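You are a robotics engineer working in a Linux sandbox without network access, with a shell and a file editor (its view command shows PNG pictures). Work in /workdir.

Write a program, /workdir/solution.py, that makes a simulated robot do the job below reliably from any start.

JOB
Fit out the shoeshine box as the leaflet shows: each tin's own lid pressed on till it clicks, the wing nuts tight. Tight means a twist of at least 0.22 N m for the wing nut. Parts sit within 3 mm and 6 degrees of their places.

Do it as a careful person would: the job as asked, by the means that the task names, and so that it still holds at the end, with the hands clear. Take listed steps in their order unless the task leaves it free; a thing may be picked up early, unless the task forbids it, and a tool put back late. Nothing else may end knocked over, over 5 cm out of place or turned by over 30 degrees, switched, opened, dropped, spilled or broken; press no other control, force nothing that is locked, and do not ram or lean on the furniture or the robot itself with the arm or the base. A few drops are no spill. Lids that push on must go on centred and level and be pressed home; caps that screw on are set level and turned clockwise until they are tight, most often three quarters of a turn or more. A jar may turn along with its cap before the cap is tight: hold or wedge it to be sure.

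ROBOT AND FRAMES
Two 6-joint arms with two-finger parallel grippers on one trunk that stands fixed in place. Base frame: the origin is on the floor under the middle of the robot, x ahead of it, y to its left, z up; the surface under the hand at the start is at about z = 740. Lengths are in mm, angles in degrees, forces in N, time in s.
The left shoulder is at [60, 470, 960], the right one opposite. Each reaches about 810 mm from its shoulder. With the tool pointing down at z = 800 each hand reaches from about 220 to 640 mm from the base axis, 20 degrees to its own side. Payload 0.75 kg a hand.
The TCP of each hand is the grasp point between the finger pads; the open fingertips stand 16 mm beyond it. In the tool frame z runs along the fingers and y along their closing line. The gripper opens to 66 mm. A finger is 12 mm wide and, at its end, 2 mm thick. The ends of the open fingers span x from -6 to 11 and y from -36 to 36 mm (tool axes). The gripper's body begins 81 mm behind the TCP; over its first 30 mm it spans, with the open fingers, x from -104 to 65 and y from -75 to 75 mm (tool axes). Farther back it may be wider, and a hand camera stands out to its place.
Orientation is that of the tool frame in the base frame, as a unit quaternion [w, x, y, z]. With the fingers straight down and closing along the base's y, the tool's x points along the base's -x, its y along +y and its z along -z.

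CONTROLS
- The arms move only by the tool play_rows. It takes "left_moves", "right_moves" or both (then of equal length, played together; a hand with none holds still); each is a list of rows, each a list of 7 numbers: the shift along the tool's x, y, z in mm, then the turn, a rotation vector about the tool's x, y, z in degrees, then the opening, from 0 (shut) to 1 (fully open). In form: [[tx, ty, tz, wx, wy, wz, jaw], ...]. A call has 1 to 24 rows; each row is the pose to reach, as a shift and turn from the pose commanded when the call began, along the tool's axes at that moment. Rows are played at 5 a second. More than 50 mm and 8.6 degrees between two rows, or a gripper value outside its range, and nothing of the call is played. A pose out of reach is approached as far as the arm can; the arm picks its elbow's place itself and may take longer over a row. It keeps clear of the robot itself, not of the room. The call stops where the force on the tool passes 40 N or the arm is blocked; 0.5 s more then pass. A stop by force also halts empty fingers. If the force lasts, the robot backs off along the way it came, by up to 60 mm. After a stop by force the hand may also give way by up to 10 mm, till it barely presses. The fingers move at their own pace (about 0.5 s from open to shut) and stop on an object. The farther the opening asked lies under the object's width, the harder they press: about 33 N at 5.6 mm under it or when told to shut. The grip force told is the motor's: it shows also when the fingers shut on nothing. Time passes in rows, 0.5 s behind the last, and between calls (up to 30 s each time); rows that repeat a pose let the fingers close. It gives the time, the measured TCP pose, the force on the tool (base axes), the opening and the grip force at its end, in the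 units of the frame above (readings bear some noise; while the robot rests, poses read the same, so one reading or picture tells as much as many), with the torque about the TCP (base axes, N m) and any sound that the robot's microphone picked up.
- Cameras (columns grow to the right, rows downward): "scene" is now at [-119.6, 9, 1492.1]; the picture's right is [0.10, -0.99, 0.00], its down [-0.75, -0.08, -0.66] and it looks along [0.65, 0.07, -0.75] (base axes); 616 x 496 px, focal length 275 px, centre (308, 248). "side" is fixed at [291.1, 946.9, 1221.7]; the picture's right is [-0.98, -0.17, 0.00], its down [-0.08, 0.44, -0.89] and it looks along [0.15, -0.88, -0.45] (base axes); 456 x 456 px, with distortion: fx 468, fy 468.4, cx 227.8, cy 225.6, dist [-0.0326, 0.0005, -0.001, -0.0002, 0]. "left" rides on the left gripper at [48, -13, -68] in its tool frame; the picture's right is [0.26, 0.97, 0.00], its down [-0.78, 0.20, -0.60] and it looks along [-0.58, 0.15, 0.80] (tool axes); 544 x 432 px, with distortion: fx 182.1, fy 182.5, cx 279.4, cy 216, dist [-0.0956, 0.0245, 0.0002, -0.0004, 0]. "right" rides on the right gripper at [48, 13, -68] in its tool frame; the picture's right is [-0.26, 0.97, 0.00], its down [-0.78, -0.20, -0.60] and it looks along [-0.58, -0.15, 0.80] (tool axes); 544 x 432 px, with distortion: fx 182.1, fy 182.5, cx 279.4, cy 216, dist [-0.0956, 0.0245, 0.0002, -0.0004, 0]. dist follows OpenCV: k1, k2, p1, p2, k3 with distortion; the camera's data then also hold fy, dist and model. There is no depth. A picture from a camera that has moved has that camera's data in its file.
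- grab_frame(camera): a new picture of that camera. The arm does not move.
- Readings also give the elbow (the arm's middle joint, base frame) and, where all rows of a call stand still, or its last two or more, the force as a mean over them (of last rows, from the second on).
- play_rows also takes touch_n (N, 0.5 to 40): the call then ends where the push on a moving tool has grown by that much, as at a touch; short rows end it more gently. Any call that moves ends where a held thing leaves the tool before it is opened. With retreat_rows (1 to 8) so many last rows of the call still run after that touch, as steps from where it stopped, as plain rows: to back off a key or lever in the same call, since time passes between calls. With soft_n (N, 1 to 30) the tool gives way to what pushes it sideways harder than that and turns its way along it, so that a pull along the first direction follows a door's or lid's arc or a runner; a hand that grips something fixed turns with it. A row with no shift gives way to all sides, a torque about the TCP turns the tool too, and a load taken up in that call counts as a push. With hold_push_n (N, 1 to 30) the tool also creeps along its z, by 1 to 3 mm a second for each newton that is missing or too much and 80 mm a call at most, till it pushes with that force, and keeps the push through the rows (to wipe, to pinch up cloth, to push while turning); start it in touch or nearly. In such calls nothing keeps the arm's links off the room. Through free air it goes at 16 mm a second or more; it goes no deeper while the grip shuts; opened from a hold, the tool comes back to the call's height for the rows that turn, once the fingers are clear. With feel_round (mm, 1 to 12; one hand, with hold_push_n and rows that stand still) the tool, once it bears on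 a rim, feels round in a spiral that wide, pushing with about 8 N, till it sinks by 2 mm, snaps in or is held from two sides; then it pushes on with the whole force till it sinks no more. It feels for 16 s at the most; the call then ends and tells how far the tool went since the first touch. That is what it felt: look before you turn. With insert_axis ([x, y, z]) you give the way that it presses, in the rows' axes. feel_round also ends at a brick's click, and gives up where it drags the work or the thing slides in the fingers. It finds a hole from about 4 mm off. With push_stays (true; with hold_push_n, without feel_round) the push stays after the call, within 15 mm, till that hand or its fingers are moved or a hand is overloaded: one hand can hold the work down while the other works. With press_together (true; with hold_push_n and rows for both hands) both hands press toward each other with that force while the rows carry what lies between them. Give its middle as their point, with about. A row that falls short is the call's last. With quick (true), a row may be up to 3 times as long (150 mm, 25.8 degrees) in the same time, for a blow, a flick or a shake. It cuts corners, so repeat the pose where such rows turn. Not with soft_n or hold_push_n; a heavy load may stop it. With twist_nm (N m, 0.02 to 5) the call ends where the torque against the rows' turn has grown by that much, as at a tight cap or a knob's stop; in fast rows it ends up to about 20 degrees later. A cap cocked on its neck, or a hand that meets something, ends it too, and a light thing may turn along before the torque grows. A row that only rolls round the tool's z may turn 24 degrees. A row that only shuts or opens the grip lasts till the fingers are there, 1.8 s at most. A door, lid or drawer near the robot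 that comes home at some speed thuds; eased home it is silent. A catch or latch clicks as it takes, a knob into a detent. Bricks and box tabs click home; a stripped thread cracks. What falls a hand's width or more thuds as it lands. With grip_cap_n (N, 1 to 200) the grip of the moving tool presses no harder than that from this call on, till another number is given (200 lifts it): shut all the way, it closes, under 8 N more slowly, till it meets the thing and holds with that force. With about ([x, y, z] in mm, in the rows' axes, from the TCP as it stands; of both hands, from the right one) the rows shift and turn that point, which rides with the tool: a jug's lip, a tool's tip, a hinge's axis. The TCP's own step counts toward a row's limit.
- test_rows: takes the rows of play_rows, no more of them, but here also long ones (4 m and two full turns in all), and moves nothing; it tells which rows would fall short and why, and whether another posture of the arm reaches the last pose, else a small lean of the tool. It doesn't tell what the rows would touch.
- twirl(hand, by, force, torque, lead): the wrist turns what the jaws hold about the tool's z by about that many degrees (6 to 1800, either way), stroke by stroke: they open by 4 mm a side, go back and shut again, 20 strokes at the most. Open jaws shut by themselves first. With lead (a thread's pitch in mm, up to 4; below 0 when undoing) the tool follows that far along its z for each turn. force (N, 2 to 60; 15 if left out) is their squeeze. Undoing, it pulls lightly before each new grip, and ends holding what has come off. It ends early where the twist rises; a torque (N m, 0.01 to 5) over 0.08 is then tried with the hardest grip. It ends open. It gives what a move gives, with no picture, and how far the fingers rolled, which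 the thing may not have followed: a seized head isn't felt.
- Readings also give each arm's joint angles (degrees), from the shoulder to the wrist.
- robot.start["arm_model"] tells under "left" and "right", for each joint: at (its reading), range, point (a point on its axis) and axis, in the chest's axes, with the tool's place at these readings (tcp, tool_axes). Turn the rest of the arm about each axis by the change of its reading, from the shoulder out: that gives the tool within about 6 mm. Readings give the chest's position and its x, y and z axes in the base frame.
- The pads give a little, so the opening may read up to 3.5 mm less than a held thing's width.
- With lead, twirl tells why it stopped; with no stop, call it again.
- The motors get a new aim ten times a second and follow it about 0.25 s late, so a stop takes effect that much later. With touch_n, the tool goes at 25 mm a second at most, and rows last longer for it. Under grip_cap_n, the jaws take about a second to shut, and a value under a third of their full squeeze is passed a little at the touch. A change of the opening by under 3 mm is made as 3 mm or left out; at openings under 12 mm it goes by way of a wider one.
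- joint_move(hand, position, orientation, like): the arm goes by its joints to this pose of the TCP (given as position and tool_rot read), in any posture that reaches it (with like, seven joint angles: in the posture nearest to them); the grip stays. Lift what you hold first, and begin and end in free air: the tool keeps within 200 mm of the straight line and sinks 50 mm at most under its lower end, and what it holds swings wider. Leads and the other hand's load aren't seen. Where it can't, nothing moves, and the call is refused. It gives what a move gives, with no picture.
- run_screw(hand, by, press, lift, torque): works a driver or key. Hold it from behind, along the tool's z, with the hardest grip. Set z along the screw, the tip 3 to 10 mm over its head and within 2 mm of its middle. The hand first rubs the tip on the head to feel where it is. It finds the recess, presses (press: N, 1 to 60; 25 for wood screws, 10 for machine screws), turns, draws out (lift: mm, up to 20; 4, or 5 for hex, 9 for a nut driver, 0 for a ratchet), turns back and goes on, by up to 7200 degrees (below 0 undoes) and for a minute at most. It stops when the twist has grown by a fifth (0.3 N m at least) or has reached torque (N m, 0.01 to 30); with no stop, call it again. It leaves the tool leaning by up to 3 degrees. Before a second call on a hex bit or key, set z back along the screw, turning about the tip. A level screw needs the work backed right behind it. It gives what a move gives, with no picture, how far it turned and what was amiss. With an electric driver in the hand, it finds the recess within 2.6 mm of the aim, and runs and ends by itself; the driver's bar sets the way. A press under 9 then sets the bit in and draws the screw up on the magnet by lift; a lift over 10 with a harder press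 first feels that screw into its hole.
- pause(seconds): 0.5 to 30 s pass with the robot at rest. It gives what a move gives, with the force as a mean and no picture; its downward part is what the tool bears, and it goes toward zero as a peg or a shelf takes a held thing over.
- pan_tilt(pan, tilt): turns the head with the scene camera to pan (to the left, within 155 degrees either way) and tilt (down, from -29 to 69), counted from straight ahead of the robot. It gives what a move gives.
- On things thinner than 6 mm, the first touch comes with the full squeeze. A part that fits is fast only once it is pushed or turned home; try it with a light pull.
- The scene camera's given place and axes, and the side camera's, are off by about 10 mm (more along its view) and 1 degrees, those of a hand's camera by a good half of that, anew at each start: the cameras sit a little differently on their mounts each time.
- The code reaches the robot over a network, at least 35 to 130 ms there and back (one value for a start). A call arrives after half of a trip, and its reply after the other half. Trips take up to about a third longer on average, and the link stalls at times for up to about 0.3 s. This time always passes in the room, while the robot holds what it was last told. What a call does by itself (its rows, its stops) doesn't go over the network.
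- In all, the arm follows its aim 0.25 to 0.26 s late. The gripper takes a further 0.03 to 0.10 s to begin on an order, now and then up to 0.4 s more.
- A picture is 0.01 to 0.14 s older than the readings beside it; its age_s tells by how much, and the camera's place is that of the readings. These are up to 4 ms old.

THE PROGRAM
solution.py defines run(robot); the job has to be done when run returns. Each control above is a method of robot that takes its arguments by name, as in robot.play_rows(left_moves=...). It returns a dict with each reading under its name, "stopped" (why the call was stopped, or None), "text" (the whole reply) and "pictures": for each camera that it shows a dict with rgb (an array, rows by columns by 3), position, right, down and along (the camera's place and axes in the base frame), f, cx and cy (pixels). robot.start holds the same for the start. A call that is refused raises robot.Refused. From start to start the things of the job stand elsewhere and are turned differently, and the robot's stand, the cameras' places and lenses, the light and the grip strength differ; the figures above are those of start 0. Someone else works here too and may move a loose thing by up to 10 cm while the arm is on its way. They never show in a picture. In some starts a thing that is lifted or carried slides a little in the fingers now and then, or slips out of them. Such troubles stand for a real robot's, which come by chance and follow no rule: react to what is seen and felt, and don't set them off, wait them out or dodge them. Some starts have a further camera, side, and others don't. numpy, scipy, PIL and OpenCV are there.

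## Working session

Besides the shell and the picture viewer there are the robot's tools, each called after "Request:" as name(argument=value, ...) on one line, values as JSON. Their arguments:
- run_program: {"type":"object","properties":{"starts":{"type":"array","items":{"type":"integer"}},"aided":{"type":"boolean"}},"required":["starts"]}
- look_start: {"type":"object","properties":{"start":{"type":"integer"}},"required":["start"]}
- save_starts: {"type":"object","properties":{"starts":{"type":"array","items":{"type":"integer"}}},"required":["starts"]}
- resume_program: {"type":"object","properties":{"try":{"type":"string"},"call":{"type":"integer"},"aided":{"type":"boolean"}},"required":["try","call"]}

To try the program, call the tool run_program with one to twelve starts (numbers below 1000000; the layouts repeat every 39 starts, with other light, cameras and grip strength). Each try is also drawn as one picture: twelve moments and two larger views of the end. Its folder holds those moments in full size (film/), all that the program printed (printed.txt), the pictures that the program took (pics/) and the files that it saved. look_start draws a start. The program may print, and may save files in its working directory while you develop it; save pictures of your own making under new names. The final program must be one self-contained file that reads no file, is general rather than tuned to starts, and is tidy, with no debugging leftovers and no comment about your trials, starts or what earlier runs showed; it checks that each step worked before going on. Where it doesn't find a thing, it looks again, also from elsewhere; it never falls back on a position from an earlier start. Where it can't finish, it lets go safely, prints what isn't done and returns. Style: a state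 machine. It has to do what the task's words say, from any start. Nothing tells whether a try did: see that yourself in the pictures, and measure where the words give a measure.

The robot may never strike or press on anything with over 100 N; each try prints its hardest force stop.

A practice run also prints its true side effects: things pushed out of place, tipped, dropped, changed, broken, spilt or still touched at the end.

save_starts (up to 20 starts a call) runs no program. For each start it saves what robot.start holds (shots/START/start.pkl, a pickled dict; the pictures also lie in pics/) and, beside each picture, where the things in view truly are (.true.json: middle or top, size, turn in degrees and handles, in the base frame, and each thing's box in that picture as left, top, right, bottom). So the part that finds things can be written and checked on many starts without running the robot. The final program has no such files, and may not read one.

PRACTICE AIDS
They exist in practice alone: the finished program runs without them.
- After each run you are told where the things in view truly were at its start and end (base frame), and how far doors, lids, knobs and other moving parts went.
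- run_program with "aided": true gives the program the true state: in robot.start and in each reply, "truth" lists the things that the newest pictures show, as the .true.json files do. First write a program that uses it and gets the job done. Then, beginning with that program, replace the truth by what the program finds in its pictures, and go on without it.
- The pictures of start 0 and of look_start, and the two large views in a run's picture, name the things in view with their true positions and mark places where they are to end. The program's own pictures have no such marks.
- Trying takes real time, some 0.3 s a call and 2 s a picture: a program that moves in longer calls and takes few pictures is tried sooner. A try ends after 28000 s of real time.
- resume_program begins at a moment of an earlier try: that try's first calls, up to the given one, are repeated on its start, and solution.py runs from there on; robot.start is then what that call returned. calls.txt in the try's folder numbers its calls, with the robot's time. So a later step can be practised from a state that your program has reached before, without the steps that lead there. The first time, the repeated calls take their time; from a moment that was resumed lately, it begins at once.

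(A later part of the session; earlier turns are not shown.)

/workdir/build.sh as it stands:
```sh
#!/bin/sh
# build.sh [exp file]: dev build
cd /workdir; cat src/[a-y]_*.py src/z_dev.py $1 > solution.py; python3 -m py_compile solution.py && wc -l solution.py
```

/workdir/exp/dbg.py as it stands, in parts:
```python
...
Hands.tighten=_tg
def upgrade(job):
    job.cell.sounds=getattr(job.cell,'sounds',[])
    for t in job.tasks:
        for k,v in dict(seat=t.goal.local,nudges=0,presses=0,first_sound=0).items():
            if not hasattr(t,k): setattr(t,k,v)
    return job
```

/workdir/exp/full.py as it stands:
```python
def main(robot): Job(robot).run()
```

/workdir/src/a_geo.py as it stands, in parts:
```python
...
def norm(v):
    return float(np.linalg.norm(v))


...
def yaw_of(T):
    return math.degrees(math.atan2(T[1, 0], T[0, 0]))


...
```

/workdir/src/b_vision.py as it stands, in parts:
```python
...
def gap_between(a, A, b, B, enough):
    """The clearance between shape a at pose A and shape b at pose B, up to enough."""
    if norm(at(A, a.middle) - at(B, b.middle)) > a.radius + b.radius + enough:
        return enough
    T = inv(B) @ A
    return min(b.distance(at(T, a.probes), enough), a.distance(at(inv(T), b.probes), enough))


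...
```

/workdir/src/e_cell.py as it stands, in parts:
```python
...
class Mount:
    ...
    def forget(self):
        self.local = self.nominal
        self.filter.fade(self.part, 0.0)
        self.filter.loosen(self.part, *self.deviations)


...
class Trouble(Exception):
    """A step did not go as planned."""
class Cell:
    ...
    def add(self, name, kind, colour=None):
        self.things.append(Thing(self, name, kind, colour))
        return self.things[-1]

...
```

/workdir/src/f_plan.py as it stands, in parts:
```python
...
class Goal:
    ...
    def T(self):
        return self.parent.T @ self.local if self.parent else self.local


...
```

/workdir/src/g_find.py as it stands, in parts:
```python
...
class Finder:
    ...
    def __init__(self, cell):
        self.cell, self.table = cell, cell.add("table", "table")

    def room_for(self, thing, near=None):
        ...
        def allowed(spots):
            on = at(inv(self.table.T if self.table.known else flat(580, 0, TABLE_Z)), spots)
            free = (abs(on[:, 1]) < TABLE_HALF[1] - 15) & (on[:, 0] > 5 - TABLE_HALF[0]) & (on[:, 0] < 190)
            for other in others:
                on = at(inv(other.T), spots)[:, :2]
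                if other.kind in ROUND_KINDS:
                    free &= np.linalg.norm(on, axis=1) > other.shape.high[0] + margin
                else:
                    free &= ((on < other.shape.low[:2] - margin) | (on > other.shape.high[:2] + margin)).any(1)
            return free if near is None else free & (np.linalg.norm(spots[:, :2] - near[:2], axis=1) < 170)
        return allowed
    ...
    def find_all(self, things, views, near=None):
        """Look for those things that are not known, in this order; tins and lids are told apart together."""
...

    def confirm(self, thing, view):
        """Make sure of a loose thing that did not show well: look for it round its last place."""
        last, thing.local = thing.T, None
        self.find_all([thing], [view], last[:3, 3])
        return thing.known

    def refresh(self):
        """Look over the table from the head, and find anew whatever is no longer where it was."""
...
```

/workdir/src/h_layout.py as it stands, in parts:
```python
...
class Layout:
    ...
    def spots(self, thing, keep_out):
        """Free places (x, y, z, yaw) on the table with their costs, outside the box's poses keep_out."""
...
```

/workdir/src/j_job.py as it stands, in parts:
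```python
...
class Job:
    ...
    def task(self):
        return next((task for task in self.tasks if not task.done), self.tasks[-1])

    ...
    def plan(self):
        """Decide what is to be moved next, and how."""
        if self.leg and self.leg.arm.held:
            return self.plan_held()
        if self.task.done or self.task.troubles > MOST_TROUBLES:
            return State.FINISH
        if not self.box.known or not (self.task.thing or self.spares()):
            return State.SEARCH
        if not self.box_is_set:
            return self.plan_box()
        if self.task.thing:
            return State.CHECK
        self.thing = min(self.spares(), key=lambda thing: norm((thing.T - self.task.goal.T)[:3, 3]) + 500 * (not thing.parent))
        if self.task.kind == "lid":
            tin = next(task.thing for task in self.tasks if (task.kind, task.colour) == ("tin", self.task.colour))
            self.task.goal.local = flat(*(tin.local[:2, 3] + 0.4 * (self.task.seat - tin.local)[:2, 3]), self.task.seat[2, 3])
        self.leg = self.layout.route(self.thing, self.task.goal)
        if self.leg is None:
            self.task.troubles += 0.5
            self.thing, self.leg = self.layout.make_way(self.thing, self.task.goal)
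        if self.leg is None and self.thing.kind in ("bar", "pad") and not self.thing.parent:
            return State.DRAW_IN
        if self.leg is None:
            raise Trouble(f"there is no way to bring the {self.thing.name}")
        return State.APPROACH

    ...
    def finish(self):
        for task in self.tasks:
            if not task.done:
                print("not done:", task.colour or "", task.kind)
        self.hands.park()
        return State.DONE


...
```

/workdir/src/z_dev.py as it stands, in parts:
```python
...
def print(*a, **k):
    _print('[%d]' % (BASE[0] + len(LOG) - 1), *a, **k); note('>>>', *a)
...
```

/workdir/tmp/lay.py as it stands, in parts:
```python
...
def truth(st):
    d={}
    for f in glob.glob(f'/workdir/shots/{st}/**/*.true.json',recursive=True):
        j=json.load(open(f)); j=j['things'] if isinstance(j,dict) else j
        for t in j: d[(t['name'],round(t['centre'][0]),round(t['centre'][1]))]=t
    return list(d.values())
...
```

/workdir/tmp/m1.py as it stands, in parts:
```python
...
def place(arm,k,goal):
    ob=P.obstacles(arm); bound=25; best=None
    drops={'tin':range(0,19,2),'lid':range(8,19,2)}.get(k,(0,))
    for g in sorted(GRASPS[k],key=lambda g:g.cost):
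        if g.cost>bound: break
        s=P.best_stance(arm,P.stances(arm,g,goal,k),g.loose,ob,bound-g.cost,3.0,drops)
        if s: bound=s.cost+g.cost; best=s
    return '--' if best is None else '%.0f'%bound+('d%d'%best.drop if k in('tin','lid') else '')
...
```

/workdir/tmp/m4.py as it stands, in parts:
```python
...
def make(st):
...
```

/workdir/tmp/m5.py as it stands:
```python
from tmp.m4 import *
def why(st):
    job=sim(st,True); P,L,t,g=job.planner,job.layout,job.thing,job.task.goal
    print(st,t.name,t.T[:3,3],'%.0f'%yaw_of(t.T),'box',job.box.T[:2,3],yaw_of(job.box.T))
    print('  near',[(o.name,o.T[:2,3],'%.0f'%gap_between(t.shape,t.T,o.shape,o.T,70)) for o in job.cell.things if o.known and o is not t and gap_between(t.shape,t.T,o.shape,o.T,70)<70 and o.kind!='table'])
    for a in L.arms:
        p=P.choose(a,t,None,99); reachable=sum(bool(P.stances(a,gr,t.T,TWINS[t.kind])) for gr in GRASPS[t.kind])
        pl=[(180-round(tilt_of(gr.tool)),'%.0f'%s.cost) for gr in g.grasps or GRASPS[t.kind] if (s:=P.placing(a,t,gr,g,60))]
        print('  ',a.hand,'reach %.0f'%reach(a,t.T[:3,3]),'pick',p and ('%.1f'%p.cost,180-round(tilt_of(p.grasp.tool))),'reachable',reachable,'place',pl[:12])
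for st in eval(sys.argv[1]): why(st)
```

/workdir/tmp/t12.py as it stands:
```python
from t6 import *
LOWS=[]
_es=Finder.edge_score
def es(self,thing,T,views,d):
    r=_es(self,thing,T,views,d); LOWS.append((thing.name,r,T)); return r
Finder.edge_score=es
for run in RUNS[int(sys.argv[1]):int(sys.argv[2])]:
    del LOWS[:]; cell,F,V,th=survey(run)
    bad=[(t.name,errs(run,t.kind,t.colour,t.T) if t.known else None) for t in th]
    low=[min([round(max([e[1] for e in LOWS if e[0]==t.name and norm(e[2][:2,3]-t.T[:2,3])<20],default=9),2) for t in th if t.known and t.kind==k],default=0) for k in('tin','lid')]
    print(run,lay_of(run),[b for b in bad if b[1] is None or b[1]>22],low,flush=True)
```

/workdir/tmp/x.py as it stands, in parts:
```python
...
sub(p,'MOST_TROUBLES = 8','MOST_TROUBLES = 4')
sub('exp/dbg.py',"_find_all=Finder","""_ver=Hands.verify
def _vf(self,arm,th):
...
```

```bash
cd /workdir && sed -i 's/for st in eval(sys.argv\[1\]): why(st)/if __name__=="__main__":\n    for st in eval(sys.argv[1]): why(st)/' tmp/m5.py && cat > tmp/m7.py <<'E'
from tmp.m4 import *
job=make(1); t=[n for n in job.cell.things if n.kind=='nut' and n.T[0,3]>600][0]
print([(o.name,o.T[:3,3],'%.0f'%yaw_of(o.T),'%.0f'%gap_between(t.shape,t.T,o.shape,o.T,70)) for o in job.cell.things if o.known and o is not t and gap_between(t.shape,t.T,o.shape,o.T,70)<70])
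print([(x['name'],x['centre'],x['tilt']) for x in truth(1) if 'pad' in x['name']])
E
./py tmp/m7.py; ./py -c "
import cv2
a=cv2.imread('shots/1/pics/000_scene.png') if __import__('os').path.exists('shots/1/pics/000_scene.png') else None
import glob; f=glob.glob('shots/1/**/*scene.png',recursive=True)[0]; a=cv2.imread(f); cv2.imwrite('tmp/a.png',cv2.resize(a[130:330,330:600],None,fx=3,fy=3,interpolation=cv2.INTER_CUBIC))"
```

```text
[('table', array([631.03,  -0.5 , 740.  ]), '-0', '25'), ("pad's rest", array([ 503.02, -393.76,  740.  ]), '-3', '-3'), ('dauber', array([ 592., -309.,  740.]), '174', '32')]
[('rubber-topped foot pad', [458.0, -391.0, 760.0], 0)]
```

View /workdir/tmp/a.png

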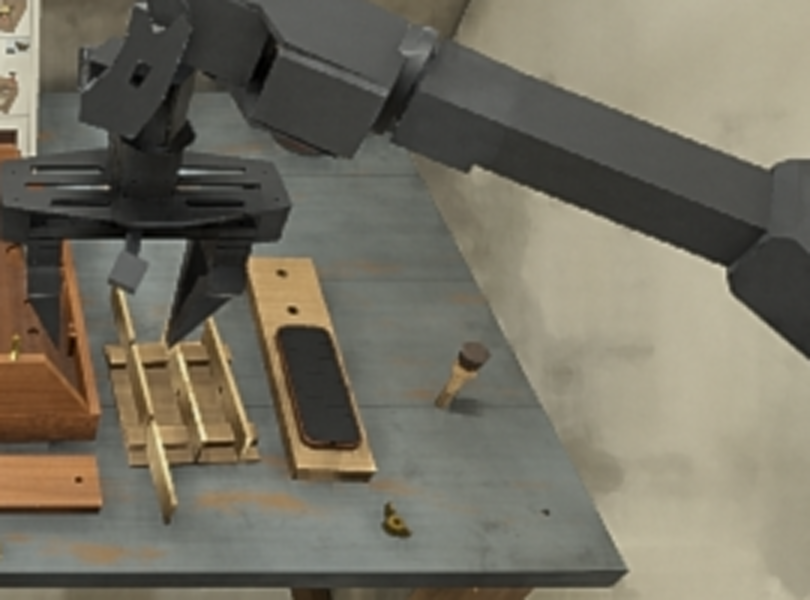

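```bash
cd /workdir && cat > tmp/e1.py <<'E'
from tmp.ed import *
sub('src/g_find.py','''        self.cell, self.table = cell, cell.add("table", "table")''','''        self.cell, self.table, self.ghosts = cell, cell.add("table", "table"), []''')
sub('src/g_find.py','''            return free if near is None''','''            for ghost in self.ghosts if thing.kind == "nut" else ():
                free &= np.linalg.norm(spots[:, :2] - ghost[:2], axis=1) > 15
            return free if near is None''')
sub('src/g_find.py','''        self.find_all([thing], [view], last[:3, 3])
        return thing.known
''','''        self.find_all([thing], [view], last[:3, 3])
        self.ghosts += [last[:3, 3]] * (thing.kind == "nut" and not thing.known)
        return thing.known
''')
sub('src/j_job.py','''        if self.leg is None:
            raise Trouble(f"there is no way''','''        if self.leg is None:
            self.finder.forget(self.thing)
            raise Trouble(f"there is no way''')
sub('src/g_find.py','''    def confirm(self''','''    def forget(self, thing):
        """Give up a loose thing's place. A nut is small, and a spot may have been taken for it."""
        if not thing.parent:
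            self.ghosts += [thing.T[:3, 3]] * (thing.kind == "nut")
            thing.local = None

    def confirm(self''')
sub('src/j_job.py','''        for task in self.tasks:
            if not task.done:
                print("not done:", task.colour or "", task.kind)
''','''        left = [f"{task.colour or ''} {task.kind}".strip() for task in self.tasks if not task.done]
        print("not done: " + ", ".join(left) if left else "the box is fitted out")
''')
sub('exp/dbg.py','''def upgrade(job):
''','''def upgrade(job):
    job.finder.ghosts=getattr(job.finder,'ghosts',[])
''')
E
./py tmp/e1.py; ./py tmp/t12.py 0 1 | tail -3; ./build.sh "exp/dbg.py exp/full.py"; ls runs/033_start40 | grep -v ck_
```

```text
026_start100 22 [] [0.65, 0.51]
2793 solution.py
calls.txt
film
film.png
items.pkl
log.pkl
pics
printed.txt
solution.py
trace.txt
```

Request:
run_program(starts=[117,118,119,120,121,122,123,124,125,126,127,128], aided=true)

```text
start 117: the program ran to its end; ended at 430 s after 261 calls; force stops 0; side effects: none; picture: runs/035_start117/film.png
truly, at the start (base frame, mm): shoeshine box middle [513.0, -46.0, 815.0], turned -88.0 degrees; long divider middle [471.0, -277.0, 764.0], turned 15.0 degrees; short divider middle [482.0, -317.0, 764.0], turned 15.0 degrees; short divider middle [493.0, -358.0, 764.0], turned 15.0 degrees; small black polish tin middle [452.0, 471.0, 751.0], turned -126.0 degrees; small brown polish tin middle [297.0, 474.0, 751.0], turned 114.0 degrees; small neutral polish tin middle [361.0, 353.0, 751.0], turned -101.0 degrees; blue-capped bottle middle [574.0, 324.0, 784.0], turned -12.0 degrees; red-capped bottle middle [484.0, 281.0, 784.0], turned 180.0 degrees; round dauber middle [517.0, -557.0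, 782.0], turned 79.0 degrees; round dauber middle [588.0, -537.0, 782.0], turned -123.0 degrees; footrest bar middle [301.0, -47.0, 748.0], turned 93.0 degrees; rubber-topped foot pad middle [395.0, -450.0, 760.0], turned 0.0 degrees; black tin lid middle [508.0, 177.0, 745.0], turned 87.0 degrees; brown tin lid middle [707.0, 186.0, 745.0], turned 31.0 degrees; neutral tin lid middle [410.0, 194.0, 745.0], turned -174.0 degrees
truly, at the end (base frame, mm): shoeshine box middle [444.0, -7.0, 815.0], turned -85.0 degrees; long divider middle [489.0, -24.0, 785.0], turned 106.0 degrees; short divider middle [482.0, -317.0, 764.0], turned 15.0 degrees; short divider middle [493.0, -358.0, 764.0], turned 15.0 degrees; small black polish tin middle [452.0, 471.0, 751.0], turned -126.0 degrees; small brown polish tin middle [297.0, 474.0, 751.0], turned 114.0 degrees; small neutral polish tin middle [361.0, 353.0, 751.0], turned -101.0 degrees; blue-capped bottle middle [574.0, 324.0, 784.0], turned -12.0 degrees; red-capped bottle middle [484.0, 281.0, 784.0], turned 180.0 degrees; round dauber middle [517.0, -557.0, 782.0], turned 79.0 degrees; round dauber middle [588.0, -537.0, 782.0], turned -123.0 degrees; footrest bar middle [245.0, -35.0, 748.0], turned 69.0 degrees; rubber-topped foot pad middle [395.0, -450.0, 760.0], turned 0.0 degrees; black tin lid middle [578.0, 228.0, 745.0], turned -123.0 degrees; brown tin lid middle [707.0, 186.0, 745.0], turned 31.0 degrees; neutral tin lid middle [381.0, 227.0, 745.0], turned 107.0 degrees
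[142] CHECK: the long divider does not sit right
[164] INSERT: the right arm can't reach there
[191] not verified
[228] PICK: the left hand has no proper hold
[242] PICK: the left hand has no proper hold
[256] PICK: the left hand has no proper hold
[261] not done: long, short, short, black tin, brown tin, neutral tin, black lid, brown lid, neutral lid, blue bottle, dauber, dauber, red bottle, bar, nut, nut, pad
[261] calls 262 real 447 cpu 48

start 118: the program ran to its end; ended at 1028 s after 693 calls; force stops 0; side effects: none; picture: runs/035_start118/film.png
truly, at the start (base frame, mm): shoeshine box middle [559.0, -81.0, 815.0], turned -178.0 degrees; long divider middle [454.0, -217.0, 764.0], turned 3.0 degrees; short divider middle [456.0, -259.0, 764.0], turned 3.0 degrees; short divider middle [458.0, -301.0, 764.0], turned 3.0 degrees; small black polish tin middle [597.0, 92.0, 751.0], turned -104.0 degrees; small brown polish tin middle [405.0, 411.0, 751.0], turned -179.0 degrees; small neutral polish tin middle [501.0, 174.0, 751.0], turned 43.0 degrees; blue-capped bottle middle [441.0, 526.0, 784.0], turned -80.0 degrees; red-capped bottle middle [478.0, 368.0, 784.0], turned 157.0 degrees; round dauber middle [592.0, -309.0, 782.0], turned 174.0 degrees; round dauber middle [452.0, -521.0, 782.0], turned 61.0 degrees; footrest bar middle [355.0, 0.0, 748.0], turned -90.0 degrees; rubber-topped foot pad middle [458.0, -391.0, 760.0], turned -3.0 degrees; black tin lid middle [322.0, 458.0, 745.0], turned 163.0 degrees; brown tin lid middle [395.0, 283.0, 745.0], turned -101.0 degrees; neutral tin lid middle [562.0, 361.0, 745.0], turned -138.0 degrees
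truly, at the end (base frame, mm): shoeshine box middle [421.0, 26.0, 815.0], turned -81.0 degrees; long divider middle [422.0, 26.0, 770.0], turned 99.0 degrees; short divider middle [415.0, 72.0, 770.0], turned -171.0 degrees; short divider middle [429.0, -21.0, 770.0], turned -172.0 degrees; small black polish tin middle [368.0, 115.0, 756.0], turned -33.0 degrees; small brown polish tin middle [382.0, 20.0, 756.0], turned 155.0 degrees; small neutral polish tin middle [398.0, -73.0, 756.0], turned -3.0 degrees; blue-capped bottle middle [447.0, 125.0, 789.0], turned -162.0 degrees; red-capped bottle middle [474.0, -63.0, 789.0], turned 81.0 degrees; round dauber middle [457.0, 52.0, 787.0], turned 168.0 degrees; round dauber middle [463.0, 10.0, 787.0], turned 61.0 degrees; footrest bar middle [422.0, 25.0, 870.0], turned -81.0 degrees; rubber-topped foot pad middle [458.0, -391.0, 760.0], turned -3.0 degrees; black tin lid middle [368.0, 115.0, 764.0], turned -38.0 degrees; brown tin lid middle [382.0, 20.0, 764.0], turned -127.0 degrees; neutral tin lid middle [398.0, -73.0, 764.0], turned 89.0 degrees
Traceback (most recent call last):
  File "solution.py", line 2711, in run
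    try: main(Rec(robot))
         ~~~~^^^^^^^^^^^^
  File "solution.py", line 2793, in main
    def main(robot): Job(robot).run()
                     ~~~~~~~~~~~~~~^^
  File "solution.py", line 2422, in run
    self.state = self.advance()
                 ~~~~~~~~~~~~^^
  File "solution.py", line 2749, in _adv
    n=BASE[0]+len(LOG)-1; r=_advance(self); x=''
                            ~~~~~~~~^^^^^^
  File "solution.py", line 2426, in advance
    return getattr(self, self.state.name.lower())()
           ~~~~~~~~~~~~~~~~~~~~~~~~~~~~~~~~~~~~~~^^
  File "solution.py", line 2631, in screw
    self.hands.screw(self.task.thing)
    ~~~~~~~~~~~~~~~~^^^^^^^^^^^^^^^^^
  File "solution.py", line 2287, in screw
    tight = bool(reply["stopped"]) and self.tighten(arm, float(np.median(idle or [0.12])))
                                       ~~~~~~~~~~~~^^^^^^^^^^^^^^^^^^^^^^^^^^^^^^^^^^^^^^^
  File "solution.py", line 2784, in _tg
    t0,q0=arm.twist,arm.q[5]; r=_tighten(self,arm,idle); say('  tighten idle %.2f from %.2f to %.2f in %.0f deg'%(idle,t0,arm.twist,arm.q[5]-q0),r); return r
                                ~~~~~~~~^^^^^^^^^^^^^^^
TypeError: Hands.tighten() takes 2 positional arguments but 3 were given
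[693] calls 694 real 981 cpu 70

start 119: the program ran to its end; ended at 107 s after 51 calls; force stops 0; side effects: none; picture: runs/035_start119/film.png
truly, at the start (base frame, mm): shoeshine box middle [565.0, -16.0, 815.0], turned 22.0 degrees; long divider middle [541.0, -222.0, 764.0], turned -15.0 degrees; short divider middle [530.0, -263.0, 764.0], turned -15.0 degrees; short divider middle [519.0, -304.0, 764.0], turned -15.0 degrees; small black polish tin middle [531.0, 248.0, 751.0], turned 82.0 degrees; small brown polish tin middle [562.0, 480.0, 751.0], turned 74.0 degrees; small neutral polish tin middle [427.0, 203.0, 751.0], turned 61.0 degrees; blue-capped bottle middle [650.0, 263.0, 784.0], turned 4.0 degrees; red-capped bottle middle [561.0, 177.0, 784.0], turned 162.0 degrees; round dauber middle [314.0, -341.0, 782.0], turned -179.0 degrees; round dauber middle [574.0, -516.0, 782.0], turned -54.0 degrees; footrest bar middle [326.0, 41.0, 748.0], turned -86.0 degrees; rubber-topped foot pad middle [462.0, -400.0, 760.0], turned 0.0 degrees; black tin lid middle [651.0, 367.0, 745.0], turned -112.0 degrees; brown tin lid middle [376.0, 363.0, 745.0], turned -66.0 degrees; neutral tin lid middle [443.0, 478.0, 745.0], turned -14.0 degrees
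truly, at the end (base frame, mm): shoeshine box middle [565.0, -16.0, 815.0], turned 22.0 degrees; long divider middle [541.0, -222.0, 764.0], turned -15.0 degrees; short divider middle [530.0, -263.0, 764.0], turned -15.0 degrees; short divider middle [519.0, -304.0, 764.0], turned -15.0 degrees; small black polish tin middle [531.0, 248.0, 751.0], turned 82.0 degrees; small brown polish tin middle [562.0, 480.0, 751.0], turned 74.0 degrees; small neutral polish tin middle [375.0, 267.0, 751.0], turned 61.0 degrees; blue-capped bottle middle [650.0, 263.0, 784.0], turned 4.0 degrees; red-capped bottle middle [561.0, 177.0, 784.0], turned 162.0 degrees; round dauber middle [314.0, -341.0, 782.0], turned -179.0 degrees; round dauber middle [574.0, -516.0, 782.0], turned -54.0 degrees; footrest bar middle [353.0, -2.0, 748.0], turned -86.0 degrees; rubber-topped foot pad middle [462.0, -400.0, 760.0], turned 0.0 degrees; black tin lid middle [651.0, 367.0, 745.0], turned -112.0 degrees; brown tin lid middle [376.0, 363.0, 745.0], turned -66.0 degrees; neutral tin lid middle [443.0, 478.0, 745.0], turned -14.0 degrees
[44] PLAN: there is no room for the box
[48] PLAN: there is no room for the box
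[49] PLAN: there is no room for the box
[50] PLAN: there is no room for the box
[51] not done: long, short, short, black tin, brown tin, neutral tin, black lid, brown lid, neutral lid, blue bottle, dauber, dauber, red bottle, bar, nut, nut, pad
[51] calls 52 real 191 cpu 37

start 120: the program ran to its end; ended at 1089 s after 773 calls; force stops 0; side effects: none; picture: runs/035_start120/film.png
truly, at the start (base frame, mm): shoeshine box middle [477.0, 56.0, 815.0], turned -97.0 degrees; long divider middle [471.0, -162.0, 764.0], turned 1.0 degrees; short divider middle [472.0, -204.0, 764.0], turned 1.0 degrees; short divider middle [472.0, -246.0, 764.0], turned 1.0 degrees; small black polish tin middle [412.0, 482.0, 751.0], turned -41.0 degrees; small brown polish tin middle [495.0, 534.0, 751.0], turned -3.0 degrees; small neutral polish tin middle [405.0, 305.0, 751.0], turned -76.0 degrees; blue-capped bottle middle [501.0, 375.0, 784.0], turned -117.0 degrees; red-capped bottle middle [643.0, 111.0, 784.0], turned -2.0 degrees; round dauber middle [619.0, -82.0, 782.0], turned 12.0 degrees; round dauber middle [618.0, -215.0, 782.0], turned 109.0 degrees; footrest bar middle [288.0, 101.0, 748.0], turned -82.0 degrees; rubber-topped foot pad middle [371.0, -400.0, 758.0], turned 124.0 degrees; black tin lid middle [312.0, 597.0, 745.0], turned 175.0 degrees; brown tin lid middle [560.0, 275.0, 745.0], turned -154.0 degrees; neutral tin lid middle [311.0, 410.0, 745.0], turned -83.0 degrees
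truly, at the end (base frame, mm): shoeshine box middle [444.0, 69.0, 815.0], turned -92.0 degrees; long divider middle [444.0, 69.0, 770.0], turned 88.0 degrees; short divider middle [446.0, 116.0, 770.0], turned -2.0 degrees; short divider middle [442.0, 22.0, 770.0], turned -2.0 degrees; small black polish tin middle [408.0, 165.0, 756.0], turned 161.0 degrees; small brown polish tin middle [405.0, 72.0, 756.0], turned -44.0 degrees; small neutral polish tin middle [401.0, -24.0, 756.0], turned 16.0 degrees; blue-capped bottle middle [486.0, 163.0, 789.0], turned 151.0 degrees; red-capped bottle middle [479.0, -28.0, 789.0], turned -53.0 degrees; round dauber middle [483.0, 88.0, 787.0], turned 44.0 degrees; round dauber middle [276.0, -521.0, 750.0], turned 77.0 degrees; footrest bar middle [444.0, 69.0, 870.0], turned 88.0 degrees; rubber-topped foot pad middle [371.0, -400.0, 758.0], turned 124.0 degrees; black tin lid middle [408.0, 165.0, 764.0], turned 88.0 degrees; brown tin lid middle [405.0, 72.0, 764.0], turned 57.0 degrees; neutral tin lid middle [401.0, -24.0, 764.0], turned 157.0 degrees
[529] INSERT: the dauber does not go in
[578] not verified
[646] SET_DOWN: the right arm was stopped on its way
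Traceback (most recent call last):
  File "solution.py", line 2711, in run
    try: main(Rec(robot))
         ~~~~^^^^^^^^^^^^
  File "solution.py", line 2793, in main
    def main(robot): Job(robot).run()
                     ~~~~~~~~~~~~~~^^
  File "solution.py", line 2422, in run
    self.state = self.advance()
                 ~~~~~~~~~~~~^^
  File "solution.py", line 2749, in _adv
    n=BASE[0]+len(LOG)-1; r=_advance(self); x=''
                            ~~~~~~~~^^^^^^
  File "solution.py", line 2426, in advance
    return getattr(self, self.state.name.lower())()
           ~~~~~~~~~~~~~~~~~~~~~~~~~~~~~~~~~~~~~~^^
  File "solution.py", line 2631, in screw
    self.hands.screw(self.task.thing)
    ~~~~~~~~~~~~~~~~^^^^^^^^^^^^^^^^^
  File "solution.py", line 2287, in screw
    tight = bool(reply["stopped"]) and self.tighten(arm, float(np.median(idle or [0.12])))
                                       ~~~~~~~~~~~~^^^^^^^^^^^^^^^^^^^^^^^^^^^^^^^^^^^^^^^
  File "solution.py", line 2784, in _tg
    t0,q0=arm.twist,arm.q[5]; r=_tighten(self,arm,idle); say('  tighten idle %.2f from %.2f to %.2f in %.0f deg'%(idle,t0,arm.twist,arm.q[5]-q0),r); return r
                                ~~~~~~~~^^^^^^^^^^^^^^^
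TypeError: Hands.tighten() takes 2 positional arguments but 3 were given
[773] calls 774 real 1043 cpu 73

start 121: the program ran to its end; ended at 937 s after 547 calls; force stops 1, the hardest at 40 N; side effects: none; picture: runs/035_start121/film.png
truly, at the start (base frame, mm): shoeshine box middle [619.0, -62.0, 815.0], turned 5.0 degrees; long divider middle [545.0, -203.0, 764.0], turned -3.0 degrees; short divider middle [544.0, -245.0, 764.0], turned -3.0 degrees; short divider middle [542.0, -286.0, 764.0], turned -3.0 degrees; small black polish tin middle [387.0, 445.0, 751.0], turned 55.0 degrees; small brown polish tin middle [559.0, 486.0, 751.0], turned -156.0 degrees; small neutral polish tin middle [488.0, 97.0, 751.0], turned 31.0 degrees; blue-capped bottle middle [610.0, 159.0, 784.0], turned -66.0 degrees; red-capped bottle middle [603.0, 225.0, 784.0], turned 153.0 degrees; round dauber middle [671.0, -247.0, 782.0], turned 99.0 degrees; round dauber middle [735.0, -232.0, 782.0], turned 92.0 degrees; footrest bar middle [405.0, 0.0, 748.0], turned -90.0 degrees; rubber-topped foot pad middle [546.0, -509.0, 756.0], turned -84.0 degrees; black tin lid middle [547.0, 393.0, 745.0], turned 20.0 degrees; brown tin lid middle [720.0, 217.0, 745.0], turned -152.0 degrees; neutral tin lid middle [486.0, 286.0, 745.0], turned 150.0 degrees
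truly, at the end (base frame, mm): shoeshine box middle [418.0, 33.0, 815.0], turned -80.0 degrees; long divider middle [418.0, 33.0, 770.0], turned 100.0 degrees; short divider middle [410.0, 79.0, 770.0], turned 10.0 degrees; short divider middle [426.0, -13.0, 770.0], turned 10.0 degrees; small black polish tin middle [363.0, 120.0, 756.0], turned -89.0 degrees; small brown polish tin middle [379.0, 28.0, 756.0], turned -111.0 degrees; small neutral polish tin middle [397.0, -67.0, 756.0], turned -163.0 degrees; blue-capped bottle middle [603.0, 225.0, 759.0], turned 5.0 degrees; red-capped bottle middle [617.0, 400.0, 759.0], turned 145.0 degrees; round dauber middle [671.0, -247.0, 782.0], turned 99.0 degrees; round dauber middle [735.0, -232.0, 782.0], turned 92.0 degrees; footrest bar middle [509.0, 570.0, 748.0], turned -180.0 degrees; rubber-topped foot pad middle [546.0, -509.0, 756.0], turned -84.0 degrees; black tin lid middle [363.0, 120.0, 764.0], turned 27.0 degrees; brown tin lid middle [379.0, 28.0, 764.0], turned -120.0 degrees; neutral tin lid middle [397.0, -67.0, 764.0], turned 75.0 degrees
[367] SET_DOWN: the left arm was stopped on its way
[463] INSERT: the left arm was stopped on its way
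[486] SEARCH: a part is missing
[506] SEARCH: a part is missing
[526] SEARCH: a part is missing
[546] SEARCH: a part is missing
[547] not done: blue bottle, dauber, dauber, red bottle, bar, nut, nut, pad
[547] calls 548 real 853 cpu 132

start 122: the program ran to its end; ended at 298 s after 176 calls; force stops 3, the hardest at 44 N; side effects: long divider is still touched; picture: runs/035_start122/film.png
truly, at the start (base frame, mm): shoeshine box middle [605.0, 84.0, 815.0], turned -89.0 degrees; long divider middle [407.0, -150.0, 764.0], turned 2.0 degrees; short divider middle [409.0, -192.0, 764.0], turned 2.0 degrees; short divider middle [410.0, -234.0, 764.0], turned 2.0 degrees; small black polish tin middle [601.0, 371.0, 751.0], turned 48.0 degrees; small brown polish tin middle [289.0, 281.0, 751.0], turned -97.0 degrees; small neutral polish tin middle [391.0, 321.0, 751.0], turned -95.0 degrees; blue-capped bottle middle [397.0, 442.0, 784.0], turned 35.0 degrees; red-capped bottle middle [476.0, 291.0, 784.0], turned -76.0 degrees; round dauber middle [429.0, 7.0, 782.0], turned 171.0 degrees; round dauber middle [645.0, -126.0, 782.0], turned -149.0 degrees; footrest bar middle [312.0, 65.0, 748.0], turned -91.0 degrees; rubber-topped foot pad middle [520.0, -443.0, 753.0], turned 153.0 degrees; black tin lid middle [320.0, 552.0, 745.0], turned -170.0 degrees; brown tin lid middle [292.0, 430.0, 745.0], turned -66.0 degrees; neutral tin lid middle [407.0, 114.0, 745.0], turned -6.0 degrees
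truly, at the end (base frame, mm): shoeshine box middle [421.0, 46.0, 815.0], turned -77.0 degrees; long divider middle [242.0, 519.0, 1057.0], turned 178.0 degrees; short divider middle [409.0, -192.0, 764.0], turned 2.0 degrees; short divider middle [410.0, -234.0, 764.0], turned 2.0 degrees; small black polish tin middle [601.0, 371.0, 751.0], turned 48.0 degrees; small brown polish tin middle [289.0, 281.0, 751.0], turned -97.0 degrees; small neutral polish tin middle [391.0, 321.0, 751.0], turned -95.0 degrees; blue-capped bottle middle [397.0, 442.0, 784.0], turned 35.0 degrees; red-capped bottle middle [476.0, 291.0, 784.0], turned -76.0 degrees; round dauber middle [558.0, 299.0, 782.0], turned 61.0 degrees; round dauber middle [645.0, -126.0, 782.0], turned -149.0 degrees; footrest bar middle [291.0, 62.0, 748.0], turned -82.0 degrees; rubber-topped foot pad middle [520.0, -443.0, 753.0], turned 153.0 degrees; black tin lid middle [320.0, 552.0, 745.0], turned -170.0 degrees; brown tin lid middle [292.0, 430.0, 745.0], turned -66.0 degrees; neutral tin lid middle [498.0, 388.0, 745.0], turned -6.0 degrees
[115] CHECK: the long divider does not sit right
[168] INSERT: the long divider does not go in
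[171] INSERT: the left arm has no free way
[172] INSERT: the left arm has no free way
[173] INSERT: the left arm has no free way
[174] INSERT: the left arm has no free way
[175] INSERT: the left arm has no free way
[176] INSERT: the left arm has no free way
[176] not done: long, short, short, black tin, brown tin, neutral tin, black lid, brown lid, neutral lid, blue bottle, dauber, dauber, red bottle, bar, nut, nut, pad
[176] calls 177 real 386 cpu 36

start 123: the program ran to its end; ended at 1040 s after 672 calls; force stops 0; side effects: none; picture: runs/035_start123/film.png
truly, at the start (base frame, mm): shoeshine box middle [470.0, -17.0, 815.0], turned 90.0 degrees; long divider middle [468.0, -255.0, 764.0], turned -1.0 degrees; short divider middle [467.0, -297.0, 764.0], turned -1.0 degrees; short divider middle [466.0, -339.0, 764.0], turned -1.0 degrees; small black polish tin middle [314.0, 478.0, 751.0], turned 54.0 degrees; small brown polish tin middle [610.0, 187.0, 751.0], turned -52.0 degrees; small neutral polish tin middle [642.0, 354.0, 751.0], turned 74.0 degrees; blue-capped bottle middle [503.0, 261.0, 784.0], turned -129.0 degrees; red-capped bottle middle [620.0, -70.0, 784.0], turned -121.0 degrees; round dauber middle [678.0, -336.0, 782.0], turned -153.0 degrees; round dauber middle [269.0, -386.0, 782.0], turned 145.0 degrees; footrest bar middle [277.0, -80.0, 748.0], turned -89.0 degrees; rubber-topped foot pad middle [622.0, -538.0, 756.0], turned -49.0 degrees; black tin lid middle [421.0, 322.0, 745.0], turned -156.0 degrees; brown tin lid middle [270.0, 220.0, 745.0], turned -75.0 degrees; neutral tin lid middle [361.0, 200.0, 745.0], turned 63.0 degrees
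truly, at the end (base frame, mm): shoeshine box middle [429.0, -3.0, 815.0], turned 91.0 degrees; long divider middle [429.0, -3.0, 770.0], turned 91.0 degrees; short divider middle [428.0, 44.0, 770.0], turned -179.0 degrees; short divider middle [429.0, -50.0, 770.0], turned 1.0 degrees; small black polish tin middle [468.0, -97.0, 756.0], turned 35.0 degrees; small brown polish tin middle [467.0, -4.0, 756.0], turned -57.0 degrees; small neutral polish tin middle [467.0, 92.0, 756.0], turned 93.0 degrees; blue-capped bottle middle [391.0, -99.0, 789.0], turned 151.0 degrees; red-capped bottle middle [389.0, 91.0, 789.0], turned -66.0 degrees; round dauber middle [389.0, 17.0, 787.0], turned -77.0 degrees; round dauber middle [390.0, -24.0, 787.0], turned -44.0 degrees; footrest bar middle [429.0, -3.0, 870.0], turned 91.0 degrees; rubber-topped foot pad middle [622.0, -538.0, 756.0], turned -49.0 degrees; black tin lid middle [468.0, -97.0, 764.0], turned 116.0 degrees; brown tin lid middle [467.0, -4.0, 764.0], turned 36.0 degrees; neutral tin lid middle [467.0, 92.0, 764.0], turned -138.0 degrees
[98] CHECK: the short divider does not sit right
Traceback (most recent call last):
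  File "solution.py", line 2711, in run
    try: main(Rec(robot))
         ~~~~^^^^^^^^^^^^
  File "solution.py", line 2793, in main
    def main(robot): Job(robot).run()
                     ~~~~~~~~~~~~~~^^
  File "solution.py", line 2422, in run
    self.state = self.advance()
                 ~~~~~~~~~~~~^^
  File "solution.py", line 2749, in _adv
    n=BASE[0]+len(LOG)-1; r=_advance(self); x=''
                            ~~~~~~~~^^^^^^
  File "solution.py", line 2426, in advance
    return getattr(self, self.state.name.lower())()
           ~~~~~~~~~~~~~~~~~~~~~~~~~~~~~~~~~~~~~~^^
  File "solution.py", line 2631, in screw
    self.hands.screw(self.task.thing)
    ~~~~~~~~~~~~~~~~^^^^^^^^^^^^^^^^^
  File "solution.py", line 2287, in screw
    tight = bool(reply["stopped"]) and self.tighten(arm, float(np.median(idle or [0.12])))
                                       ~~~~~~~~~~~~^^^^^^^^^^^^^^^^^^^^^^^^^^^^^^^^^^^^^^^
  File "solution.py", line 2784, in _tg
    t0,q0=arm.twist,arm.q[5]; r=_tighten(self,arm,idle); say('  tighten idle %.2f from %.2f to %.2f in %.0f deg'%(idle,t0,arm.twist,arm.q[5]-q0),r); return r
                                ~~~~~~~~^^^^^^^^^^^^^^^
TypeError: Hands.tighten() takes 2 positional arguments but 3 were given
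[672] calls 673 real 989 cpu 99

start 124: the program ran to its end; ended at 1051 s after 696 calls; force stops 0; side effects: none; picture: runs/035_start124/film.png
truly, at the start (base frame, mm): shoeshine box middle [524.0, -21.0, 815.0], turned -11.0 degrees; long divider middle [455.0, -170.0, 764.0], turned 0.0 degrees; short divider middle [455.0, -212.0, 764.0], turned 0.0 degrees; short divider middle [455.0, -254.0, 764.0], turned 0.0 degrees; small black polish tin middle [370.0, 349.0, 751.0], turned -20.0 degrees; small brown polish tin middle [397.0, 263.0, 751.0], turned -173.0 degrees; small neutral polish tin middle [629.0, 397.0, 751.0], turned -46.0 degrees; blue-capped bottle middle [384.0, 167.0, 784.0], turned -44.0 degrees; red-capped bottle middle [313.0, 506.0, 784.0], turned -7.0 degrees; round dauber middle [319.0, -258.0, 782.0], turned -120.0 degrees; round dauber middle [654.0, -286.0, 782.0], turned 62.0 degrees; footrest bar middle [297.0, 35.0, 748.0], turned -89.0 degrees; rubber-topped foot pad middle [583.0, -375.0, 759.0], turned -86.0 degrees; black tin lid middle [527.0, 480.0, 745.0], turned 10.0 degrees; brown tin lid middle [515.0, 236.0, 745.0], turned -80.0 degrees; neutral tin lid middle [528.0, 385.0, 745.0], turned -157.0 degrees
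truly, at the end (base frame, mm): shoeshine box middle [449.0, 58.0, 815.0], turned -81.0 degrees; long divider middle [450.0, 59.0, 770.0], turned 99.0 degrees; short divider middle [442.0, 105.0, 770.0], turned 9.0 degrees; short divider middle [458.0, 12.0, 770.0], turned -171.0 degrees; small black polish tin middle [394.0, 146.0, 756.0], turned -167.0 degrees; small brown polish tin middle [412.0, 51.0, 756.0], turned 116.0 degrees; small neutral polish tin middle [428.0, -43.0, 756.0], turned -88.0 degrees; blue-capped bottle middle [471.0, 159.0, 789.0], turned -125.0 degrees; red-capped bottle middle [503.0, -29.0, 789.0], turned -129.0 degrees; round dauber middle [484.0, 85.0, 787.0], turned -51.0 degrees; round dauber middle [491.0, 44.0, 787.0], turned 68.0 degrees; footrest bar middle [450.0, 57.0, 870.0], turned -81.0 degrees; rubber-topped foot pad middle [583.0, -375.0, 759.0], turned -86.0 degrees; black tin lid middle [394.0, 146.0, 764.0], turned -6.0 degrees; brown tin lid middle [412.0, 51.0, 764.0], turned -82.0 degrees; neutral tin lid middle [428.0, -43.0, 764.0], turned 67.0 degrees
[434] not verified
Traceback (most recent call last):
  File "solution.py", line 2711, in run
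    try: main(Rec(robot))
         ~~~~^^^^^^^^^^^^
  File "solution.py", line 2793, in main
    def main(robot): Job(robot).run()
                     ~~~~~~~~~~~~~~^^
  File "solution.py", line 2422, in run
    self.state = self.advance()
                 ~~~~~~~~~~~~^^
  File "solution.py", line 2749, in _adv
    n=BASE[0]+len(LOG)-1; r=_advance(self); x=''
                            ~~~~~~~~^^^^^^
  File "solution.py", line 2426, in advance
    return getattr(self, self.state.name.lower())()
           ~~~~~~~~~~~~~~~~~~~~~~~~~~~~~~~~~~~~~~^^
  File "solution.py", line 2631, in screw
    self.hands.screw(self.task.thing)
    ~~~~~~~~~~~~~~~~^^^^^^^^^^^^^^^^^
  File "solution.py", line 2287, in screw
    tight = bool(reply["stopped"]) and self.tighten(arm, float(np.median(idle or [0.12])))
                                       ~~~~~~~~~~~~^^^^^^^^^^^^^^^^^^^^^^^^^^^^^^^^^^^^^^^
  File "solution.py", line 2784, in _tg
    t0,q0=arm.twist,arm.q[5]; r=_tighten(self,arm,idle); say('  tighten idle %.2f from %.2f to %.2f in %.0f deg'%(idle,t0,arm.twist,arm.q[5]-q0),r); return r
                                ~~~~~~~~^^^^^^^^^^^^^^^
TypeError: Hands.tighten() takes 2 positional arguments but 3 were given
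[696] calls 697 real 1014 cpu 94

start 125: the program ran to its end; ended at 223 s after 88 calls; force stops 0; side effects: none; picture: runs/035_start125/film.png
truly, at the start (base frame, mm): shoeshine box middle [527.0, 35.0, 815.0], turned -40.0 degrees; long divider middle [451.0, -178.0, 764.0], turned -1.0 degrees; short divider middle [451.0, -220.0, 764.0], turned -1.0 degrees; short divider middle [450.0, -262.0, 764.0], turned -1.0 degrees; small black polish tin middle [640.0, 269.0, 751.0], turned -128.0 degrees; small brown polish tin middle [512.0, 522.0, 751.0], turned -48.0 degrees; small neutral polish tin middle [417.0, 416.0, 751.0], turned -60.0 degrees; blue-capped bottle middle [506.0, 418.0, 784.0], turned 52.0 degrees; red-capped bottle middle [499.0, 323.0, 784.0], turned -141.0 degrees; round dauber middle [705.0, -273.0, 782.0], turned -142.0 degrees; round dauber middle [460.0, -464.0, 782.0], turned -109.0 degrees; footrest bar middle [286.0, 16.0, 748.0], turned -90.0 degrees; rubber-topped foot pad middle [374.0, -360.0, 760.0], turned 3.0 degrees; black tin lid middle [357.0, 547.0, 745.0], turned 74.0 degrees; brown tin lid middle [334.0, 254.0, 745.0], turned 60.0 degrees; neutral tin lid middle [286.0, 367.0, 745.0], turned -105.0 degrees
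truly, at the end (base frame, mm): shoeshine box middle [527.0, 35.0, 815.0], turned -40.0 degrees; long divider middle [451.0, -178.0, 764.0], turned -1.0 degrees; short divider middle [451.0, -220.0, 764.0], turned -1.0 degrees; short divider middle [450.0, -262.0, 764.0], turned -1.0 degrees; small black polish tin middle [640.0, 269.0, 751.0], turned -128.0 degrees; small brown polish tin middle [512.0, 522.0, 751.0], turned -48.0 degrees; small neutral polish tin middle [417.0, 416.0, 751.0], turned -60.0 degrees; blue-capped bottle middle [506.0, 418.0, 784.0], turned 52.0 degrees; red-capped bottle middle [499.0, 323.0, 784.0], turned -141.0 degrees; round dauber middle [705.0, -273.0, 782.0], turned -142.0 degrees; round dauber middle [460.0, -464.0, 782.0], turned -109.0 degrees; footrest bar middle [286.0, 16.0, 748.0], turned -90.0 degrees; rubber-topped foot pad middle [374.0, -360.0, 760.0], turned 3.0 degrees; black tin lid middle [357.0, 547.0, 745.0], turned 74.0 degrees; brown tin lid middle [334.0, 254.0, 745.0], turned 60.0 degrees; neutral tin lid middle [286.0, 367.0, 745.0], turned -105.0 degrees
[35] MOVE_BOX: the right arm can't reach there
[57] MOVE_BOX: the right arm can't reach there
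[81] MOVE_BOX: the right arm can't reach there
[88] not done: long, short, short, black tin, brown tin, neutral tin, black lid, brown lid, neutral lid, blue bottle, dauber, dauber, red bottle, bar, nut, nut, pad
[88] calls 89 real 336 cpu 74

start 126: the program ran to its end; ended at 1086 s after 733 calls; force stops 0; side effects: wing nut is still touched; picture: runs/035_start126/film.png
truly, at the start (base frame, mm): shoeshine box middle [529.0, 47.0, 815.0], turned 73.0 degrees; long divider middle [483.0, -171.0, 764.0], turned 6.0 degrees; short divider middle [488.0, -213.0, 764.0], turned 6.0 degrees; short divider middle [492.0, -254.0, 764.0], turned 6.0 degrees; small black polish tin middle [510.0, 303.0, 751.0], turned -21.0 degrees; small brown polish tin middle [639.0, 301.0, 751.0], turned 31.0 degrees; small neutral polish tin middle [420.0, 307.0, 751.0], turned -101.0 degrees; blue-capped bottle middle [650.0, 447.0, 784.0], turned -118.0 degrees; red-capped bottle middle [426.0, 592.0, 784.0], turned 81.0 degrees; round dauber middle [571.0, -430.0, 782.0], turned 140.0 degrees; round dauber middle [717.0, -195.0, 782.0], turned -75.0 degrees; footrest bar middle [308.0, 37.0, 748.0], turned 80.0 degrees; rubber-topped foot pad middle [658.0, -310.0, 753.0], turned -105.0 degrees; black tin lid middle [289.0, 490.0, 745.0], turned -113.0 degrees; brown tin lid middle [282.0, 304.0, 745.0], turned -78.0 degrees; neutral tin lid middle [541.0, 459.0, 745.0], turned 27.0 degrees
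truly, at the end (base frame, mm): shoeshine box middle [414.0, 53.0, 815.0], turned 101.0 degrees; long divider middle [414.0, 54.0, 770.0], turned -79.0 degrees; short divider middle [405.0, 99.0, 770.0], turned 11.0 degrees; short divider middle [423.0, 7.0, 770.0], turned -169.0 degrees; small black polish tin middle [470.0, -33.0, 756.0], turned -80.0 degrees; small brown polish tin middle [450.0, 62.0, 756.0], turned 78.0 degrees; small neutral polish tin middle [434.0, 155.0, 756.0], turned -124.0 degrees; blue-capped bottle middle [393.0, -47.0, 789.0], turned -173.0 degrees; red-capped bottle middle [358.0, 140.0, 789.0], turned -103.0 degrees; round dauber middle [371.0, 66.0, 787.0], turned -154.0 degrees; round dauber middle [379.0, 25.0, 787.0], turned -79.0 degrees; footrest bar middle [414.0, 53.0, 870.0], turned 101.0 degrees; rubber-topped foot pad middle [658.0, -310.0, 753.0], turned -105.0 degrees; black tin lid middle [470.0, -33.0, 764.0], turned -2.0 degrees; brown tin lid middle [450.0, 62.0, 764.0], turned 57.0 degrees; neutral tin lid middle [434.0, 155.0, 764.0], turned 118.0 degrees
[90] INSERT: the box is not where it was
[143] CHECK: the short divider does not sit right
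[239] PICK: the left hand has no proper hold
[342] APPROACH: the brown lid is not where it was
Traceback (most recent call last):
  File "solution.py", line 2711, in run
    try: main(Rec(robot))
         ~~~~^^^^^^^^^^^^
  File "solution.py", line 2793, in main
    def main(robot): Job(robot).run()
                     ~~~~~~~~~~~~~~^^
  File "solution.py", line 2422, in run
    self.state = self.advance()
                 ~~~~~~~~~~~~^^
  File "solution.py", line 2749, in _adv
    n=BASE[0]+len(LOG)-1; r=_advance(self); x=''
                            ~~~~~~~~^^^^^^
  File "solution.py", line 2426, in advance
    return getattr(self, self.state.name.lower())()
           ~~~~~~~~~~~~~~~~~~~~~~~~~~~~~~~~~~~~~~^^
  File "solution.py", line 2631, in screw
    self.hands.screw(self.task.thing)
    ~~~~~~~~~~~~~~~~^^^^^^^^^^^^^^^^^
  File "solution.py", line 2287, in screw
    tight = bool(reply["stopped"]) and self.tighten(arm, float(np.median(idle or [0.12])))
                                       ~~~~~~~~~~~~^^^^^^^^^^^^^^^^^^^^^^^^^^^^^^^^^^^^^^^
  File "solution.py", line 2784, in _tg
    t0,q0=arm.twist,arm.q[5]; r=_tighten(self,arm,idle); say('  tighten idle %.2f from %.2f to %.2f in %.0f deg'%(idle,t0,arm.twist,arm.q[5]-q0),r); return r
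                                ~~~~~~~~^^^^^^^^^^^^^^^
TypeError: Hands.tighten() takes 2 positional arguments but 3 were given
[733] calls 734 real 1051 cpu 76

start 127: the program ran to its end; ended at 1170 s after 878 calls; force stops 1, the hardest at 40 N; side effects: none; picture: runs/035_start127/film.png
truly, at the start (base frame, mm): shoeshine box middle [622.0, 68.0, 815.0], turned 18.0 degrees; long divider middle [523.0, -145.0, 764.0], turned 7.0 degrees; short divider middle [528.0, -186.0, 764.0], turned 7.0 degrees; short divider middle [534.0, -228.0, 764.0], turned 7.0 degrees; small black polish tin middle [701.0, 266.0, 751.0], turned 166.0 degrees; small brown polish tin middle [523.0, 484.0, 751.0], turned 172.0 degrees; small neutral polish tin middle [522.0, 347.0, 751.0], turned -17.0 degrees; blue-capped bottle middle [609.0, 544.0, 784.0], turned -149.0 degrees; red-capped bottle middle [536.0, 256.0, 784.0], turned 124.0 degrees; round dauber middle [719.0, -193.0, 782.0], turned 160.0 degrees; round dauber middle [574.0, -471.0, 782.0], turned 128.0 degrees; footrest bar middle [381.0, 88.0, 748.0], turned -88.0 degrees; rubber-topped foot pad middle [439.0, -375.0, 760.0], turned 141.0 degrees; black tin lid middle [622.0, 393.0, 745.0], turned -95.0 degrees; brown tin lid middle [392.0, 321.0, 745.0], turned -171.0 degrees; neutral tin lid middle [398.0, 473.0, 745.0], turned 163.0 degrees
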